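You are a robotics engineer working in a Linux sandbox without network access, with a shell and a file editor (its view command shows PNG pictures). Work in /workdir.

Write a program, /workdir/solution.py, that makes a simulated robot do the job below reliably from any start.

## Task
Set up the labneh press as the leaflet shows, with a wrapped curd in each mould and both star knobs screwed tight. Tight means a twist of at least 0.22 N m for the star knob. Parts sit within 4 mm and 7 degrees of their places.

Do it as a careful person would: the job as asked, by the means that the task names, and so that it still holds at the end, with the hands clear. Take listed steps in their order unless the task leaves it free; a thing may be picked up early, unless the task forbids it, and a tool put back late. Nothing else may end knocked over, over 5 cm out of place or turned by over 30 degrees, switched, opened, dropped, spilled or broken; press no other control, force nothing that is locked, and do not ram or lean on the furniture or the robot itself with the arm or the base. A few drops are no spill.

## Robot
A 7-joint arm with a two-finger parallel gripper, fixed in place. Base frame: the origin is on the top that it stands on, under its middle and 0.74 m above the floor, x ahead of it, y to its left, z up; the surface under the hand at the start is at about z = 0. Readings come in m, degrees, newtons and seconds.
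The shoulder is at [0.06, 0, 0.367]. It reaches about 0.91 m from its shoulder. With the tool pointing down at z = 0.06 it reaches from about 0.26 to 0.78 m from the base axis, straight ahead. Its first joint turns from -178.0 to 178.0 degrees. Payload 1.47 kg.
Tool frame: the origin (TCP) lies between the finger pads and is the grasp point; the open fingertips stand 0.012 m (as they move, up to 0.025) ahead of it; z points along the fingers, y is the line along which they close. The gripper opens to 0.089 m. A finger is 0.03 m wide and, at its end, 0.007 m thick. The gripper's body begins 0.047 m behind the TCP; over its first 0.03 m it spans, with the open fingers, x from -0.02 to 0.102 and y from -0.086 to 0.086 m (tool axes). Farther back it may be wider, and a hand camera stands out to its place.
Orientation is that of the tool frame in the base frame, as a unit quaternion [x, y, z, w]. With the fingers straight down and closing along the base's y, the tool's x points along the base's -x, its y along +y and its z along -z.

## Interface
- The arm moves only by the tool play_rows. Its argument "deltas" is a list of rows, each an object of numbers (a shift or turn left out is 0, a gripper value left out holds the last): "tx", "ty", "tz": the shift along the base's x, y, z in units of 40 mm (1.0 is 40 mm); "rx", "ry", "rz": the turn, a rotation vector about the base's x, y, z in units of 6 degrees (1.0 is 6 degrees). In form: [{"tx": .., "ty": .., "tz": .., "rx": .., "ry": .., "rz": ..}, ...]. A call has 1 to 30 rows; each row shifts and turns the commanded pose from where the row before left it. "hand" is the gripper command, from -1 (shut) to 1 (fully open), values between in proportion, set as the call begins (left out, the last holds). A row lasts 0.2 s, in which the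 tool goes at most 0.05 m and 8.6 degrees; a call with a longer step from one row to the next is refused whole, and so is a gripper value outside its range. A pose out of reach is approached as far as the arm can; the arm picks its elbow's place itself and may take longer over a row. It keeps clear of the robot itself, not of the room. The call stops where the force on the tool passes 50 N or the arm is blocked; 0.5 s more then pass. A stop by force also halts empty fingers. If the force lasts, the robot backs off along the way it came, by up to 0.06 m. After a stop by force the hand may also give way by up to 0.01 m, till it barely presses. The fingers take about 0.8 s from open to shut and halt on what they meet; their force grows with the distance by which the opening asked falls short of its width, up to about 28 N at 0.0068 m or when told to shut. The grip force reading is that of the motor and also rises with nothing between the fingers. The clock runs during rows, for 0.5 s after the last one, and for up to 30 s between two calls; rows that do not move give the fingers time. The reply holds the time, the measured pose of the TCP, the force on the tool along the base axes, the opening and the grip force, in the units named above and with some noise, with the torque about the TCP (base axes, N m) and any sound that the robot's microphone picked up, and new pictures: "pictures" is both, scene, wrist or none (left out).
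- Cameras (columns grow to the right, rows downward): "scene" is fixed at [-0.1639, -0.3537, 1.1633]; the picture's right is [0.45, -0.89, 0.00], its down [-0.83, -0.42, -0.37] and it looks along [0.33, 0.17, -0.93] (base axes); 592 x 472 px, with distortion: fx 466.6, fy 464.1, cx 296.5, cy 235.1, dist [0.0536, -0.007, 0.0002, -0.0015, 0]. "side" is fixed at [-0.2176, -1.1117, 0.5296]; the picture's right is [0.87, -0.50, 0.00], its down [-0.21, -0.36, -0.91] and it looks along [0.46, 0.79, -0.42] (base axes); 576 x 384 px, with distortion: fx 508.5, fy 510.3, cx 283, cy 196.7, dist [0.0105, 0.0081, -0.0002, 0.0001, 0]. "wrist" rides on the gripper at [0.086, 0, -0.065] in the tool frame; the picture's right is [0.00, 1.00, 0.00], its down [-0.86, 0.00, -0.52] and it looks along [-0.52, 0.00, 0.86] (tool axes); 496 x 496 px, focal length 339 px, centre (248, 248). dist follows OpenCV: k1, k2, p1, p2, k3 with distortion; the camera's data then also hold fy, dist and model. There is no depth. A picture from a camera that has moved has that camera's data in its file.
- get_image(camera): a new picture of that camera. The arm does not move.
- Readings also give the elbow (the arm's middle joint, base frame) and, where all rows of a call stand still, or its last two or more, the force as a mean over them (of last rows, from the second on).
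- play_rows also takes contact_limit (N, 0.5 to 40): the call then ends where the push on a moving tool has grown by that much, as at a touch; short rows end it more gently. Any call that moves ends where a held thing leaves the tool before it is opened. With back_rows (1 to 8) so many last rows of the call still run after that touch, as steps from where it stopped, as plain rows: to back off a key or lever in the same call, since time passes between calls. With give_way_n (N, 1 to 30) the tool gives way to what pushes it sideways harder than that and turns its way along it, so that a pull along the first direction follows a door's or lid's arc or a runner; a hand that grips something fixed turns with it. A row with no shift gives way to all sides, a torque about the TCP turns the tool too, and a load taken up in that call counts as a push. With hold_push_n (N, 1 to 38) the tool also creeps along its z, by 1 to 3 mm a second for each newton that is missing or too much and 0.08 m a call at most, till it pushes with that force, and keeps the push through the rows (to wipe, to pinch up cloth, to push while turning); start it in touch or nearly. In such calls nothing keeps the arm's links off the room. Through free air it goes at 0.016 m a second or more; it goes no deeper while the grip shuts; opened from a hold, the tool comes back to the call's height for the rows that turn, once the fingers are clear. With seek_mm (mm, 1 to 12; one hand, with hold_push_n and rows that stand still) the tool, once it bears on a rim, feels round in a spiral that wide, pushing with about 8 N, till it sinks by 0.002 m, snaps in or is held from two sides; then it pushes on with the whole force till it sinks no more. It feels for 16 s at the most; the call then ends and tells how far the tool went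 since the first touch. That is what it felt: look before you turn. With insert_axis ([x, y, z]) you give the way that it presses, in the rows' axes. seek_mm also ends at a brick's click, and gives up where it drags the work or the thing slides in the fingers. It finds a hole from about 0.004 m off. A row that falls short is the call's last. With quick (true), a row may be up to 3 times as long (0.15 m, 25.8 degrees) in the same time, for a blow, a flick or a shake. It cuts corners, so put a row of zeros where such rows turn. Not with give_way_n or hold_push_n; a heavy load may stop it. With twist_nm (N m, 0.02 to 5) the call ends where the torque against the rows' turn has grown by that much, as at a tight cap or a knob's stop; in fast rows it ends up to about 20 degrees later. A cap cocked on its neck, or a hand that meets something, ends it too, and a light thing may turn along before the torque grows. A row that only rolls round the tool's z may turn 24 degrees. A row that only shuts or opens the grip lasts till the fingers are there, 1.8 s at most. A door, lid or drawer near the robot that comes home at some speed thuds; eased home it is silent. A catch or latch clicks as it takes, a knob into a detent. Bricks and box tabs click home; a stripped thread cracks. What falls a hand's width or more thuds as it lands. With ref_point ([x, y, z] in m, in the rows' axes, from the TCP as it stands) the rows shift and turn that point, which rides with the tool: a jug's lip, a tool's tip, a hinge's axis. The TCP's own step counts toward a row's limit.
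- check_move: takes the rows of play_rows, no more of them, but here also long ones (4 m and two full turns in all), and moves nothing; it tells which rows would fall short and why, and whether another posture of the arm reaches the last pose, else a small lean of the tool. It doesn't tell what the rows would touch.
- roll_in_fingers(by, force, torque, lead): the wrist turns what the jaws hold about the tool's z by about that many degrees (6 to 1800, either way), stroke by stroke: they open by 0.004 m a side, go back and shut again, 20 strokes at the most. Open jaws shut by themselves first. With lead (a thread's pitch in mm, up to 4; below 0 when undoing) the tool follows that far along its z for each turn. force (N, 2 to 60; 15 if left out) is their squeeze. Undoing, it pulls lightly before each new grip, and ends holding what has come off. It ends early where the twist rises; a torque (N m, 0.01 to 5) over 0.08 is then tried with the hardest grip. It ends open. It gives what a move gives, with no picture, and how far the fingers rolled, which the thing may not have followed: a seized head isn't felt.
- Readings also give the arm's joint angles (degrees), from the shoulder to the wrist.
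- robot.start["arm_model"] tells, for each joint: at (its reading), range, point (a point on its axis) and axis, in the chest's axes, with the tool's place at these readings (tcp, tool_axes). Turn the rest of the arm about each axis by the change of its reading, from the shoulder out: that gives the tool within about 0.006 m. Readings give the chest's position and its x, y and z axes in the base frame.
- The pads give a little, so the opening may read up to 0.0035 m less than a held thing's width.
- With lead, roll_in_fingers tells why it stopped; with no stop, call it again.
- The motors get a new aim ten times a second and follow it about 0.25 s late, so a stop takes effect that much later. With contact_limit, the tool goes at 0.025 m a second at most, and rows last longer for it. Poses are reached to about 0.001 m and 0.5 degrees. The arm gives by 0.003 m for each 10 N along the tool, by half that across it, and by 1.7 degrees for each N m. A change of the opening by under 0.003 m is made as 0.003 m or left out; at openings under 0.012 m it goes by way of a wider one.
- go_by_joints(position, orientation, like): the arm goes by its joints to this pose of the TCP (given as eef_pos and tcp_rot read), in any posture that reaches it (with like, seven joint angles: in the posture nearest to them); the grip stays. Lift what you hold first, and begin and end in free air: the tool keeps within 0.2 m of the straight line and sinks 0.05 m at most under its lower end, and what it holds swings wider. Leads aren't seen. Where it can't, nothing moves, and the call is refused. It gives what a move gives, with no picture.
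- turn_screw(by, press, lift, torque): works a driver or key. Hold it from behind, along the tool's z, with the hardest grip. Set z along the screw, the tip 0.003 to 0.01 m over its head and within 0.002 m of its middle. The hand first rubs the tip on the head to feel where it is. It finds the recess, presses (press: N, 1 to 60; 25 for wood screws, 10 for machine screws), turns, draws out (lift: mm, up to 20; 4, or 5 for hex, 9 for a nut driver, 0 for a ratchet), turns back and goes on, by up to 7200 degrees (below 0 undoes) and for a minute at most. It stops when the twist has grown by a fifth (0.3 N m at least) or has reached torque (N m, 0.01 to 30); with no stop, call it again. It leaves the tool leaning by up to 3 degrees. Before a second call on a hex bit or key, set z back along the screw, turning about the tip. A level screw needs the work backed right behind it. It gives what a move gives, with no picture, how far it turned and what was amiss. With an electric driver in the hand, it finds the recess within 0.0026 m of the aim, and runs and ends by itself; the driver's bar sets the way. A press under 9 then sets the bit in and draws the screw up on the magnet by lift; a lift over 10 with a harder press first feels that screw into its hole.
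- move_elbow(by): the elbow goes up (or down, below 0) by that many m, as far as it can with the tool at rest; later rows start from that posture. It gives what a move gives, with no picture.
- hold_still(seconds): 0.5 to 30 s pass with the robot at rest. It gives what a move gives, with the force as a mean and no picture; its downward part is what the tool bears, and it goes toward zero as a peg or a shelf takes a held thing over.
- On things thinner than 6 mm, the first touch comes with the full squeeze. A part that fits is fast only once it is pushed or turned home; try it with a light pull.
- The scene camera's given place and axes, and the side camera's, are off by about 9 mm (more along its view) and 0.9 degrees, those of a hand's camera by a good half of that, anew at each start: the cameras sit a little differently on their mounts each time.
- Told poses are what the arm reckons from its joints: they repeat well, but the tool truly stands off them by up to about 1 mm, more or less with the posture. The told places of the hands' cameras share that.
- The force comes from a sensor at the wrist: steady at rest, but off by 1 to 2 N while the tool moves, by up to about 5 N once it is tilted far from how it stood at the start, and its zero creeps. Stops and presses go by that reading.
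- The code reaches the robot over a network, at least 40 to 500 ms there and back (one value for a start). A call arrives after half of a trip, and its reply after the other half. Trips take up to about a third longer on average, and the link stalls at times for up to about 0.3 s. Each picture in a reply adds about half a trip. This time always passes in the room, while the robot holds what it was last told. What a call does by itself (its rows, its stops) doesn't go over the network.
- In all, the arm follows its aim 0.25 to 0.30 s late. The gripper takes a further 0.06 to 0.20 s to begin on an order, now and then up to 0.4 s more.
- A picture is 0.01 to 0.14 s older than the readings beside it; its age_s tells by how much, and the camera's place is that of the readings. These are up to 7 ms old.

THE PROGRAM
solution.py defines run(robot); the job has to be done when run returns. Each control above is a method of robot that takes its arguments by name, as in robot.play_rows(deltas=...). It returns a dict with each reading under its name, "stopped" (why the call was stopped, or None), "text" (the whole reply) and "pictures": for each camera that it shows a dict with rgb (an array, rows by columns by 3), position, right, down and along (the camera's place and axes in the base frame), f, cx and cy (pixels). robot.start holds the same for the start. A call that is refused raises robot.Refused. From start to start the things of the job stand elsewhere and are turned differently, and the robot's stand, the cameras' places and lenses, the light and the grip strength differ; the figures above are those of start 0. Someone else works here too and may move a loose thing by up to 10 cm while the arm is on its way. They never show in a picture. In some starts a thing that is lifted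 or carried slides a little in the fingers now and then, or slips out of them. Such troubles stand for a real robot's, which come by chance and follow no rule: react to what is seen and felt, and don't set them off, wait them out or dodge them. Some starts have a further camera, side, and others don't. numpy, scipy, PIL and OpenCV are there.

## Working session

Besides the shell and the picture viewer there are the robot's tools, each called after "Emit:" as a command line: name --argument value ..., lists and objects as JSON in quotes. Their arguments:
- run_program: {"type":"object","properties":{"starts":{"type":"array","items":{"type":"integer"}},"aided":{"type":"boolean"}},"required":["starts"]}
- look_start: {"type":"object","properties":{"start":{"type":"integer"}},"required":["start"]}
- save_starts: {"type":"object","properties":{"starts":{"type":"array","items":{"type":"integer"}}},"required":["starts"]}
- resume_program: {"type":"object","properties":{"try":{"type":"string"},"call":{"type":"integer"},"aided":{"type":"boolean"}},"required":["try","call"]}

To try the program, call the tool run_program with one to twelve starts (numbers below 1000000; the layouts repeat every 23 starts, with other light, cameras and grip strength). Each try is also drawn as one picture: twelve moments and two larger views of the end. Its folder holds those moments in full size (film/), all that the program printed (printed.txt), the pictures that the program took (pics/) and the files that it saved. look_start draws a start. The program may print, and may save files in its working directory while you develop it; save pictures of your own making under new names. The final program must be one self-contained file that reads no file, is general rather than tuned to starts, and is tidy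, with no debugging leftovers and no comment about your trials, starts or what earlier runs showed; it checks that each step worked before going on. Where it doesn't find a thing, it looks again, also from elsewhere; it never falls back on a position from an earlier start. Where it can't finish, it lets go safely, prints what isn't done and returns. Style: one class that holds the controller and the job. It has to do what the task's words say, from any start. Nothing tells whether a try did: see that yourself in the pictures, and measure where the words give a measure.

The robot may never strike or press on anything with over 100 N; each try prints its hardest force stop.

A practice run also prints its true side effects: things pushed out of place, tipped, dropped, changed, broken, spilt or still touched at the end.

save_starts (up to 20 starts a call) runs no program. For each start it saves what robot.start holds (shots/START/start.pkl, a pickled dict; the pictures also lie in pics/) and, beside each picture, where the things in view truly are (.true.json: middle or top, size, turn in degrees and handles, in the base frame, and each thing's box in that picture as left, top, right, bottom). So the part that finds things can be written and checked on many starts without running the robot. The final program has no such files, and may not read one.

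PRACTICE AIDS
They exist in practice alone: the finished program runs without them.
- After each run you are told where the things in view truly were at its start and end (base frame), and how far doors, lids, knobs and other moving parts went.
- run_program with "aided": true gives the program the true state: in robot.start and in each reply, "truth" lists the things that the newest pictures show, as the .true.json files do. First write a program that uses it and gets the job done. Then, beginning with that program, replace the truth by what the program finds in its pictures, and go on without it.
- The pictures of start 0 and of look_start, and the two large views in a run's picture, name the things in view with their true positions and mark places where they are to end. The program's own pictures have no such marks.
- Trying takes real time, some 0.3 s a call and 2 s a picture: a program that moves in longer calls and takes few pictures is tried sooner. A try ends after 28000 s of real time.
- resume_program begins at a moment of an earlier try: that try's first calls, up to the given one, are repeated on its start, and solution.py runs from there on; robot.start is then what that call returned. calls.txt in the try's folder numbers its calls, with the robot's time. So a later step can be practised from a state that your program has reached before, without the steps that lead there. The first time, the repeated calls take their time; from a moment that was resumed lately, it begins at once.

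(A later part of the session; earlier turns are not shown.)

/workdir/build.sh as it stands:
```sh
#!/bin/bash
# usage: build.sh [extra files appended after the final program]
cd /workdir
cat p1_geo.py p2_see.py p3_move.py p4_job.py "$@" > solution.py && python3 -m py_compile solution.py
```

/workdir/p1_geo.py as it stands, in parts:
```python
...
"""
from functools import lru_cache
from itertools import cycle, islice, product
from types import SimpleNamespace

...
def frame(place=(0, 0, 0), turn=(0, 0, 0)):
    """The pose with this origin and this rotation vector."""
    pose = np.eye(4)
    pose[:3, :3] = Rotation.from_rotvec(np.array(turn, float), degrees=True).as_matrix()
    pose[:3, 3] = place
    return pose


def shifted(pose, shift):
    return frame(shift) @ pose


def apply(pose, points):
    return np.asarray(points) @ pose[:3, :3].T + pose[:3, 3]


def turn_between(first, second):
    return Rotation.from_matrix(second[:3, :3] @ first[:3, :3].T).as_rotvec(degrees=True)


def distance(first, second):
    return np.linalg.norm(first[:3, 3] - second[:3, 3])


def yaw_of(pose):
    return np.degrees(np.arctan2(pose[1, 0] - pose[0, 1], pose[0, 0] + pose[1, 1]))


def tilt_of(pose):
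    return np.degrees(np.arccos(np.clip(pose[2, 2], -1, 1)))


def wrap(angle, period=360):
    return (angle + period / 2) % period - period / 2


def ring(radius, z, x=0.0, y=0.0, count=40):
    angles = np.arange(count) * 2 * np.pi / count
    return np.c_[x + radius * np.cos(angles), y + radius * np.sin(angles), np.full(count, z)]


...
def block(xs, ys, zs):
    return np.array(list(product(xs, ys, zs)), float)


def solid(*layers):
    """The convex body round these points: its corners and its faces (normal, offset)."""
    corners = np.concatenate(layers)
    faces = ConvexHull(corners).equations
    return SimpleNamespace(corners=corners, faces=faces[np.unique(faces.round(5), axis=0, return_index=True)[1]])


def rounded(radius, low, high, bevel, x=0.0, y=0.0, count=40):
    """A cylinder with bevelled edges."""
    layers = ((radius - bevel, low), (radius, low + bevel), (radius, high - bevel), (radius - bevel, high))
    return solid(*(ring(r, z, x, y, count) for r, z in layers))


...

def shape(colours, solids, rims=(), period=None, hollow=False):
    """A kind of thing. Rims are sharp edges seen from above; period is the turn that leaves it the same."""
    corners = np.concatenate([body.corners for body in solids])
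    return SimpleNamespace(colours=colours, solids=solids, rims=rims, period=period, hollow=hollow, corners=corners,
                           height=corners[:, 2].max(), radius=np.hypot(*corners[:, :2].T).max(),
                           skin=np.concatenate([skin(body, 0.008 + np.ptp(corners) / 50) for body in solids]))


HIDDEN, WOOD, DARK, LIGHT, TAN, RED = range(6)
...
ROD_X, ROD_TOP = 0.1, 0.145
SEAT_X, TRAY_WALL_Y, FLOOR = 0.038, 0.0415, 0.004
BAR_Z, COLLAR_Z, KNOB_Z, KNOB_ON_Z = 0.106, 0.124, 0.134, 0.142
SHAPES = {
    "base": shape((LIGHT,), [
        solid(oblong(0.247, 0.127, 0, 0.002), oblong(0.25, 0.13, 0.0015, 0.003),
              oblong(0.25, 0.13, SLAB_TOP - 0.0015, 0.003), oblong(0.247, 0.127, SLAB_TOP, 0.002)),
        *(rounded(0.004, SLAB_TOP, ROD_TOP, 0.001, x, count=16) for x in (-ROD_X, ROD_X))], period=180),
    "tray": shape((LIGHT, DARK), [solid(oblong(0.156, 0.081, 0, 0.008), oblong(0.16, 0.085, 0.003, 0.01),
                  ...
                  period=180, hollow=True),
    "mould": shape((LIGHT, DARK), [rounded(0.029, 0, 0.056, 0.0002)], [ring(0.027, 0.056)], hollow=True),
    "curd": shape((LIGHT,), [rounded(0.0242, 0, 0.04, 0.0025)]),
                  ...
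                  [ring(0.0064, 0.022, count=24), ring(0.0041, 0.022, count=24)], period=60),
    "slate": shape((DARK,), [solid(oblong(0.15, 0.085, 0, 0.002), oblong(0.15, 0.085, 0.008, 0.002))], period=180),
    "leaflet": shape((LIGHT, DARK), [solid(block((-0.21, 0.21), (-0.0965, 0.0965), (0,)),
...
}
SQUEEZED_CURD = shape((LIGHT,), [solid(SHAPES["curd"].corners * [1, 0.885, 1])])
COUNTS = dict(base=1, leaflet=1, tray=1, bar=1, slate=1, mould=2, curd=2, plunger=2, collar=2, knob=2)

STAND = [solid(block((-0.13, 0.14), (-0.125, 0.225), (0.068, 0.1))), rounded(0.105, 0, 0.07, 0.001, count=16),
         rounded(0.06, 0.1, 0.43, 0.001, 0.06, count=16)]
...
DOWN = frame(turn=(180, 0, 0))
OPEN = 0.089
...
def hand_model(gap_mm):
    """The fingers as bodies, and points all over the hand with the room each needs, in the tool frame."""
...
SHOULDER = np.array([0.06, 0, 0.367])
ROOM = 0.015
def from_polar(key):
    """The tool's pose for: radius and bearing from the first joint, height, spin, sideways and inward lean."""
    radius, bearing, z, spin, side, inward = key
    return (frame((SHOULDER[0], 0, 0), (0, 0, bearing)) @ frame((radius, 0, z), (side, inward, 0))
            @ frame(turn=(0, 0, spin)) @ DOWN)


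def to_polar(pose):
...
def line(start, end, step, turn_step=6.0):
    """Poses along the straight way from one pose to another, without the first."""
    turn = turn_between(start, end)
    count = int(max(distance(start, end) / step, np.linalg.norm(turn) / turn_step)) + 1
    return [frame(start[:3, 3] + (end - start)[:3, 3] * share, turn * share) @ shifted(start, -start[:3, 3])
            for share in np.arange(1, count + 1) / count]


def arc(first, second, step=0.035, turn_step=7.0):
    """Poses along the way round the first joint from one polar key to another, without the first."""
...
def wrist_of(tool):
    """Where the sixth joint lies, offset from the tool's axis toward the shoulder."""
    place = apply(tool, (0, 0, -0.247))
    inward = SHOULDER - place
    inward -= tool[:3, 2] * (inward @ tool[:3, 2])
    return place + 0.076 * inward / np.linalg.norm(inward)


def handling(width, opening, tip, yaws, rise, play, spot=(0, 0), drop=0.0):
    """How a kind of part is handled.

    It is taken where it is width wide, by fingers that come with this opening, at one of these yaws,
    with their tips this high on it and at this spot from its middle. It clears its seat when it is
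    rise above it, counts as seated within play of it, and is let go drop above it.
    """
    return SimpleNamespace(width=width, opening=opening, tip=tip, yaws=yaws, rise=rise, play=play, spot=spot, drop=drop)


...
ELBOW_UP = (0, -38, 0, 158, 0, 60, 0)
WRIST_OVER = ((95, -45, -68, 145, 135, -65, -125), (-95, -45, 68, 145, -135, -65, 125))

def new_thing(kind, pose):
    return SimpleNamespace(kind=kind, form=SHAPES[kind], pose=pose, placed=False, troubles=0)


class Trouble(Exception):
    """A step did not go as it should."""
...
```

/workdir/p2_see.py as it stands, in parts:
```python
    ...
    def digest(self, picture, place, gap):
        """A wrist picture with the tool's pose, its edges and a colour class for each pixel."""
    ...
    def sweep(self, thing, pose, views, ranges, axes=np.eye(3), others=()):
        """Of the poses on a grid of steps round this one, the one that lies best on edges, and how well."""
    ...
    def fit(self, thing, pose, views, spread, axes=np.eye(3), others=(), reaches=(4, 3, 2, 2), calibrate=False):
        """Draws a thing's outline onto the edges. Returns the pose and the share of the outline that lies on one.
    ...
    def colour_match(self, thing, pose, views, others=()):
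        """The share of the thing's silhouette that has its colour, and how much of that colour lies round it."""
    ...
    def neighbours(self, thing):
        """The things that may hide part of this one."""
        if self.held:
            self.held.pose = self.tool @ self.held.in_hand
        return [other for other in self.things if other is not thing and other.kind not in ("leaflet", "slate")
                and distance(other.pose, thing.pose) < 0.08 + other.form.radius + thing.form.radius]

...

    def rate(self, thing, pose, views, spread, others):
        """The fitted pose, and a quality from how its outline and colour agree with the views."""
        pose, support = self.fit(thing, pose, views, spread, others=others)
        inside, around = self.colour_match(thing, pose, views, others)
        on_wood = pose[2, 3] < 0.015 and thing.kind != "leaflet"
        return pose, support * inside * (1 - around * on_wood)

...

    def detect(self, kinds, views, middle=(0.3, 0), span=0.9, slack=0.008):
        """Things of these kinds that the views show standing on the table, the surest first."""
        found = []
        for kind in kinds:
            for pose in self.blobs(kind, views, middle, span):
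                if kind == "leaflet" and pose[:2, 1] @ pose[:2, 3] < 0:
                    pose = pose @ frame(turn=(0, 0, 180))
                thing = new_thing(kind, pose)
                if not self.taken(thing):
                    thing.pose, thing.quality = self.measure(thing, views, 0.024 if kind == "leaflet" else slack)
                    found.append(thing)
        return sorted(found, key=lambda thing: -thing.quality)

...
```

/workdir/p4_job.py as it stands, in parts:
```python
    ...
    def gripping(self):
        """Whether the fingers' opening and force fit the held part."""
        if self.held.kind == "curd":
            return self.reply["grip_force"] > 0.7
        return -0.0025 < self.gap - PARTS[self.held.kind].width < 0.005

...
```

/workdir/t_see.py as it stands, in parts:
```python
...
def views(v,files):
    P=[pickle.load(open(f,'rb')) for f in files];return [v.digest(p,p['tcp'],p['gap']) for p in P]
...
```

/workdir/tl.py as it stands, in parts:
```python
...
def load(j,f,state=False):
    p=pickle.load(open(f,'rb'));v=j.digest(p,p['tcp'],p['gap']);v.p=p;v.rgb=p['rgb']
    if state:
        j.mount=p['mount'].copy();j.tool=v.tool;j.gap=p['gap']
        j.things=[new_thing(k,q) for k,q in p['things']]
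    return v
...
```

```bash
cd /workdir
mkdir -p old && cp p?_*.py old/ && python3 - <<'E'
import re
s=open('p1_geo.py').read()
s=s.replace('''from functools import lru_cache
from itertools import cycle, islice, product
''','''from contextlib import suppress
from functools import lru_cache
from itertools import cycle, islice, product
''')
s=s.replace('''def shape(colours, solids, rims=(), period=None, hollow=False):
    """A kind of thing. Rims are sharp edges seen from above; period is the turn that leaves it the same."""
    corners = np.concatenate([body.corners for body in solids])
    return SimpleNamespace(colours=colours, solids=solids, rims=rims, period=period, hollow=hollow, corners=corners,
                           height=corners[:, 2].max(), radius=np.hypot(*corners[:, :2].T).max(),
''','''def shape(colours, solids, rims=(), period=None, hollow=False, rests=(), reversible=False):
    """A kind of thing.

    Rims are sharp edges seen from above; period is the turn that leaves it the same; rests are
    the tilts at which it may lie after a fall; a reversible one may stand on either end.
    """
    corners = np.concatenate([body.corners for body in solids])
    return SimpleNamespace(colours=colours, solids=solids, rims=rims, period=period, hollow=hollow, corners=corners,
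                           rests=rests, reversible=reversible,
                           height=corners[:, 2].max(), radius=np.hypot(*corners[:, :2].T).max(),
''')
a=s.index('    "mould": shape(');b=s.index('    "slate": shape(')
s=s[:a]+'''    "mould": shape((LIGHT, DARK), [rounded(0.029, 0, 0.056, 0.0002)], [ring(0.027, 0.056)], hollow=True,
                   rests=(90, 180)),
    "curd": shape((LIGHT,), [rounded(0.0242, 0, 0.04, 0.0025)], rests=(90,), reversible=True),
    "plunger": shape((TAN,), [rounded(0.025, 0, 0.008, 0.0007), rounded(0.01, 0.0075, 0.034, 0.0006, count=24)],
                     rests=(120, 180)),
    "bar": shape((TAN,), [solid(block((-0.12, 0.12), (-0.015, 0.015), (0, 0.018)))],
                 [ring(0.0047, 0.018, x, count=20) for x in (-ROD_X, ROD_X)], period=180, reversible=True),
    "collar": shape((RED,), [rounded(0.011, 0, 0.01, 0.0003)], [ring(0.0045, 0.01, count=24)],
                    rests=(90,), reversible=True),
    "knob": shape((DARK,), [rounded(0.0162, 0.0095, 0.022, 0.0002), rounded(0.009, 0, 0.01, 0.0002, count=16),
                            *(rounded(0.0055, 0.0095, 0.021, 0.0008, x, y, 16) for x, y, _ in ring(0.014, 0, count=6))],
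                  [ring(0.0064, 0.022, count=24), ring(0.0041, 0.022, count=24)], period=60, rests=(45, 90, 180)),
'''+s[b:]
s=s.replace('''SQUEEZED_CURD = shape((LIGHT,), [solid(SHAPES["curd"].corners * [1, 0.885, 1])])
''','')
a=s.index('def handling(');b=s.index('PITCH = ')
s=s[:a]+'''def handling(width, tip, yaws, rise, play, spot=(0, 0), drop=0.0, spare=0.02, waist=None):
    """How a kind of part is handled.

    It is taken where it is width wide, by fingers that come with room to spare, at one of these yaws,
    with their tips this high on it and at this spot from its middle. It clears its seat when it is
    rise above it, counts as seated within play of it, and is let go drop above it. When it has
    fallen over it is taken by its waist, given as a height and a width.
    """
    return SimpleNamespace(width=width, tip=tip, yaws=yaws, rise=rise, play=play, spot=spot, drop=drop,
                           spare=spare, waist=waist)


ALL_ROUND = range(0, 360, 15)
PARTS = {
    "tray": handling(0.003, 0.0105, (0, 180), 0.012, 0.0025, spot=(0, TRAY_WALL_Y), spare=0.013),
    "mould": handling(0.058, 0.03, ALL_ROUND, 0.018, 0.0035, waist=(0.028, 0.058)),
    "curd": handling(0.0485, 0.024, ALL_ROUND, 0.052, 0.004, drop=0.03, waist=(0.02, 0.0485)),
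    "plunger": handling(0.02, 0.016, ALL_ROUND, 0.012, 0.004, waist=(0.004, 0.05)),
    "bar": handling(0.03, 0.003, (0, 180), ROD_TOP - BAR_Z, 0.004, spot=(0.02, 0)),
    "collar": handling(0.022, 0.002, ALL_ROUND, ROD_TOP - COLLAR_Z, 0.003, waist=(0.005, 0.022)),
    "knob": handling(0.0355, 0.006, range(0, 360, 60), ROD_TOP - KNOB_ON_Z, 0.0015, waist=(0.015, 0.037)),
}
LEAN_RANGE = (-30, 60)
CURD_GRIP = 1.8
'''+s[b:]
s=s.replace("WRIST_OVER = ((95, -45, -68, 145, 135, -65, -125), (-95, -45, 68, 145, -135, -65, 125))","WRIST_OVER = ((90, -32, -70, 136, 145, -62, -137), (-90, -32, 70, 136, -145, -62, 137))")
s=s.replace("pose=pose, placed=False, troubles=0)","pose=pose, placed=False, unsure=False, troubles=0)")
open('p1_geo.py','w').write(s)

s=open('p2_see.py').read()
a=s.index('    def rate(');b=s.index('    def detect(')
s=s[:a]+'''    def rate(self, thing, pose, views, spread, others, axes=np.eye(3)):
        """The fitted pose, and a quality from how its outline and colour agree with the views."""
        pose, support = self.fit(thing, pose, views, spread, axes, others)
        inside, around = self.colour_match(thing, pose, views, others)
        on_wood = apply(pose, thing.form.corners)[:, 2].min() < 0.015 and thing.kind != "leaflet"
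        return pose, support * inside * (1 - around * on_wood)

    @staticmethod
    def attitudes(thing):
        """The ways in which a thing may be turned when it stands, leans on another or has fallen over."""
        form, yaw = thing.form, yaw_of(thing.pose)
        for tilt in (0, *((7, 14) if form.radius > 0.05 else (14, 28)), *form.rests):
            count = 1 + int(14 * abs(np.sin(np.radians(tilt))) ** 0.5)
            for heading in np.arange(count) * 360 / count:
                for spin in range(0, 60, 15) if form.period == 60 else [yaw - heading]:
                    yield frame(turn=(0, 0, heading)) @ frame(turn=(0, tilt, 0)) @ frame(turn=(0, 0, spin))

    def measure_askew(self, thing, views):
        """Measures a thing that may lie higher or lower than believed, in any attitude."""
        form, others = thing.form, self.neighbours(thing)
        middle, steps = frame((0, 0, form.height / 2)), np.linspace(-0.012, 0.012, 9)
        place = frame((thing.pose @ middle)[:3, 3])
        swept = sorted((self.sweep(thing, place @ attitude @ np.linalg.inv(middle), views,
                                   (steps, steps, steps, [0], [0], [0]), others=others)
                        for attitude in self.attitudes(thing)), key=lambda result: -result[1])
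        spread, rated = (0.004, 0.004, 0.004, 10, 10, 10 * bool(form.period)), []
        for pose, _ in swept[:8]:
            pose = self.fit(thing, pose, views, spread, pose[:3, :3], others, (6, 5, 4))[0]
            rated.append(self.rate(thing, pose, views, spread, others, pose[:3, :3]))
        pose, quality = max(rated, key=lambda result: result[1])
        if form.reversible and tilt_of(pose) > 90:
            pose = self.reverse(pose, form)
        if tilt_of(pose) < 3.5:
            pose = frame(pose[:3, 3], (0, 0, yaw_of(pose)))
        return shifted(pose, (0, 0, -min(0.0, apply(pose, form.corners)[:, 2].min()))), quality

    @staticmethod
    def reverse(pose, form):
        """The same place, with the thing's other end taken as its top."""
        return pose @ frame((0, 0, form.height)) @ DOWN

'''+s[b:]
open('p2_see.py','w').write(s)
E
cat > p3_move.py <<'E'
    # ------------------------------------------------------------------ moving

    def read(self, reply):
        self.reply, self.gap, self.joints = reply, reply["finger_gap"], np.array(reply["joint angles"])
        self.tool = frame(reply["eef_pos"], Rotation.from_quat(reply["tcp_rot"]).as_rotvec(degrees=True))
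        return reply

    def play(self, rows, **options):
        try:
            return self.read(self.robot.play_rows(deltas=rows, **options))
        except self.robot.Refused as refusal:
            raise Trouble(f"a move was refused: {refusal}") from None

    @staticmethod
    def row(shift, turn):
        return dict(zip(("tx", "ty", "tz", "rx", "ry", "rz"), np.r_[np.divide(shift, 0.04), np.divide(turn, 6)].tolist()))

    def rows(self, poses):
        """The rows that lead from where the tool is through these poses."""
        return [self.row((after - before)[:3, 3], turn_between(before, after))
                for before, after in zip([self.tool, *poses], poses)]

    def follow(self, poses, **options):
        """Goes through the poses and comes to rest. Returns why it was stopped, if it was."""
        for first in range(0, len(poses), 25):
            leg = line(self.tool, poses[first], 0.048, 8.3) + poses[first + 1:first + 25]
            stopped = self.play(self.rows(leg) + [{}] * 3, **options)["stopped"]
            if stopped or distance(self.tool, leg[-1]) > 0.02 or np.linalg.norm(turn_between(self.tool, leg[-1])) > 8:
                return stopped or "the arm fell short"
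        return None

    def move(self, pose, step=0.02, **options):
        return self.follow(line(self.tool, pose, step), **options)

    def aim(self, pose):
        """Goes to a pose more exactly than one move does."""
        for _ in range(3):
            stopped = self.move(pose)
            if stopped:
                raise Trouble(f"the arm was stopped: {stopped}")
            if np.hypot(*(self.tool - pose)[:2, 3]) < 0.0004:
                break

    def set_gap(self, gap):
        self.play([{}], hand=float(np.clip(2 * gap / OPEN - 1, -1, 1)))

    def look(self):
        reply = self.play([{}], pictures="wrist")
        return self.digest(reply["pictures"]["wrist"], self.tool[:3, 3], self.gap)

    def clearance(self, tool, gap, load=None, skip=()):
        """The least room between the room's things and the hand at this pose, with its load."""
        hand = hand_model(round(gap * 1000))
        points, needs = [[wrist_of(tool)], apply(tool, hand.points)], [[0.065], hand.room]
        if load:
            points.append(apply(tool @ load.in_hand, load.form.skin))
            needs.append(np.zeros(len(points[-1])))
        points, needs = np.concatenate(points), np.concatenate(needs)
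        bodies = [(thing.pose, body) for thing in self.things if not any(thing is other for other in (self.held, *skip))
                  for body in thing.form.solids] + [(np.eye(4), body) for body in STAND + self.room]
        least = 0.05
        for pose, body in bodies:
            corners = apply(pose, body.corners)
            near = np.maximum(corners.min(0) - points, points - corners.max(0)).max(1) - needs < least
            near[0] &= body is not STAND[-1]  # the arm itself keeps its wrist off its column
            if near.any():
                beyond = (points[near] - pose[:3, 3]) @ pose[:3, :3] @ body.faces[:, :3].T + body.faces[:, 3]
                least = min(least, (beyond.max(1) - needs[near]).min())
        return least

    @staticmethod
    def lowest(tool, gap, load=None):
        """The height of the lowest point of the hand and its load."""
        hand = hand_model(round(gap * 1000))
        low = (apply(tool, hand.points)[:, 2] - hand.room).min()
        return min(low, apply(tool @ load.in_hand, load.form.corners)[:, 2].min()) if load else low

    def route(self, goal):
        """The lowest clear way to a pose, round the first joint, or None."""
        start, end = to_polar(self.tool), to_polar(goal)
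        if not self.wrist_over():
            start[3] = wrap(start[3] + self.joints[6]) - self.joints[6]
        ways = [[start, end]] if distance(self.tool, goal) < 0.06 else []
        for floor in np.arange(0.07, 0.33, 0.035):
            tops = [key + np.eye(6)[2] * max(0.0, floor - self.lowest(from_polar(key), self.gap, self.held))
                    for key in (start, end)]
            for nearest in (0.24, 0.32):
                inner = [np.r_[np.clip(top[0], nearest, 0.62), top[1:]] for top in tops]
                ways += [[start, *inner, end], [start, tops[0], *inner, tops[1], end]]
        for keys in ways:
            poses = [pose for first, second in zip(keys, keys[1:]) if abs(second - first).max() > 1e-6
                     for pose in arc(first, second)] or [goal]
            steps = (pose for before, after in zip([self.tool, *poses], poses) for pose in line(before, after, 0.02))
            if all(min(self.clearance(pose, self.gap, self.held), self.lowest(pose, self.gap, self.held))
                   > min(ROOM, 0.12 * distance(pose, self.tool), 0.12 * distance(pose, goal)) for pose in steps):
                return poses
        return None

    def reaches(self, poses, further=()):
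        """Whether the arm can follow a way and then go straight on through some more poses."""
        poses = poses[::-(len(poses) // (30 - len(further)) + 1)][::-1] + list(further)
        try:
            return "would fall short" not in self.robot.check_move(deltas=self.rows(poses))
        except self.robot.Refused:
            return False

    def travel(self, goal, further=()):
        """Goes to a pose if there is a clear way and the further poses can be reached from it."""
        poses = self.route(goal)
        if not poses or not self.reaches(poses, further):
            return False
        stopped = self.follow(poses)
        if stopped:
            raise Trouble(f"the arm was stopped on its way: {stopped}")
        return True

    def tool_at(self, joints):
        """The tool's pose at these joint angles."""
        arm, pose = self.arm, frame(SHOULDER * [0, 0, 1])
        for point, axis, change in zip(arm.point, arm.axis, joints - arm.at):
            pose = pose @ frame(point, axis * change) @ frame(-point)
        return pose @ frame(arm.tcp, Rotation.from_matrix(arm.tool_axes.T).as_rotvec(degrees=True))

    def wrist_over(self):
        return self.joints[5] < 0 and abs(self.joints[4]) > 90

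    def contorted(self):
        """Whether the elbow or the wrist has swung far out of the arm's plane."""
        return max(abs(self.joints[[2, 4]])) > 50

    def take_posture(self, posture, bearing):
        """Changes the arm's posture high over the table, in steps small enough to foresee its way."""
        key = to_polar(self.tool)
        any(self.travel(from_polar(gate)) for gate in (
            (0.27, bearing, 0.27, 0, 0, 0), (0.27, key[1], 0.27, 0, 0, 0), (np.clip(key[0], 0.24, 0.5), key[1], 0.27, *key[3:])))
        joints = np.add(posture, np.eye(7)[0] * bearing)
        way = np.linspace(self.joints, joints, 4 * int(abs(joints - self.joints).max() / 50) + 5)[1:]
        tools = [self.tool_at(angles) for angles in way]
        if any(self.clearance(tool, self.gap, self.held) < ROOM or self.lowest(tool, self.gap, self.held) < 0.1
               for tool in tools):
            return False
        for angles, tool in zip(way[3::4], tools[3::4]):
            with suppress(self.robot.Refused):
                self.read(self.robot.go_by_joints(position=tool[:3, 3].tolist(), like=angles.tolist(),
                                                  orientation=Rotation.from_matrix(tool[:3, :3]).as_quat().tolist()))
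        self.play([{}] * 2)
        if self.held and not self.gripping():
            raise Trouble(f"the {self.held.kind} has slipped from the fingers")
        return True

    def travel_to_one(self, options, what, anew=False):
        """Goes to the first option that can be reached, in another posture if need be, and returns it.

        An option has a pose and further poses that have to be reachable from there. With anew, the
        present posture is the last one that is tried.
        """
        if options:
            radius, bearing = to_polar(options[0].pose)[:2]
            postures = [ELBOW_UP, *WRIST_OVER] if radius < 0.3 else [ELBOW_UP]
            anew = anew or (self.contorted() and not self.held and not (self.wrist_over() and radius < 0.22))
            for posture in [*postures, None] if anew else [None, *postures]:
                if posture is None or self.take_posture(posture, bearing):
                    for option in options:
                        if self.travel(option.pose, option.further):
                            return option
        raise Trouble(f"{what} is out of reach")

    @staticmethod
    def best(options, count):
        return sorted(options, key=lambda option: option.cost)[:count]

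    @staticmethod
    def strain(tool):
        """How awkward a pose is for the arm."""
        key = to_polar(tool)
        if np.linalg.norm(wrist_of(tool) - SHOULDER) > 0.645 or abs(key[3]) > 160:
            return np.inf
        return abs(key[3]) / 90 + np.hypot(*key[4:]) / 10

    def eye_pose(self, target, reach, spin, inward=0.0):
        """The tool's pose from which the camera looks at a point from this far."""
        pose = from_polar((0, to_polar(frame(target))[1], 0, spin, 0, inward))
        return shifted(pose, target - apply(pose @ self.mount, (0, 0, reach)))

E
```

```text
(no output)
```

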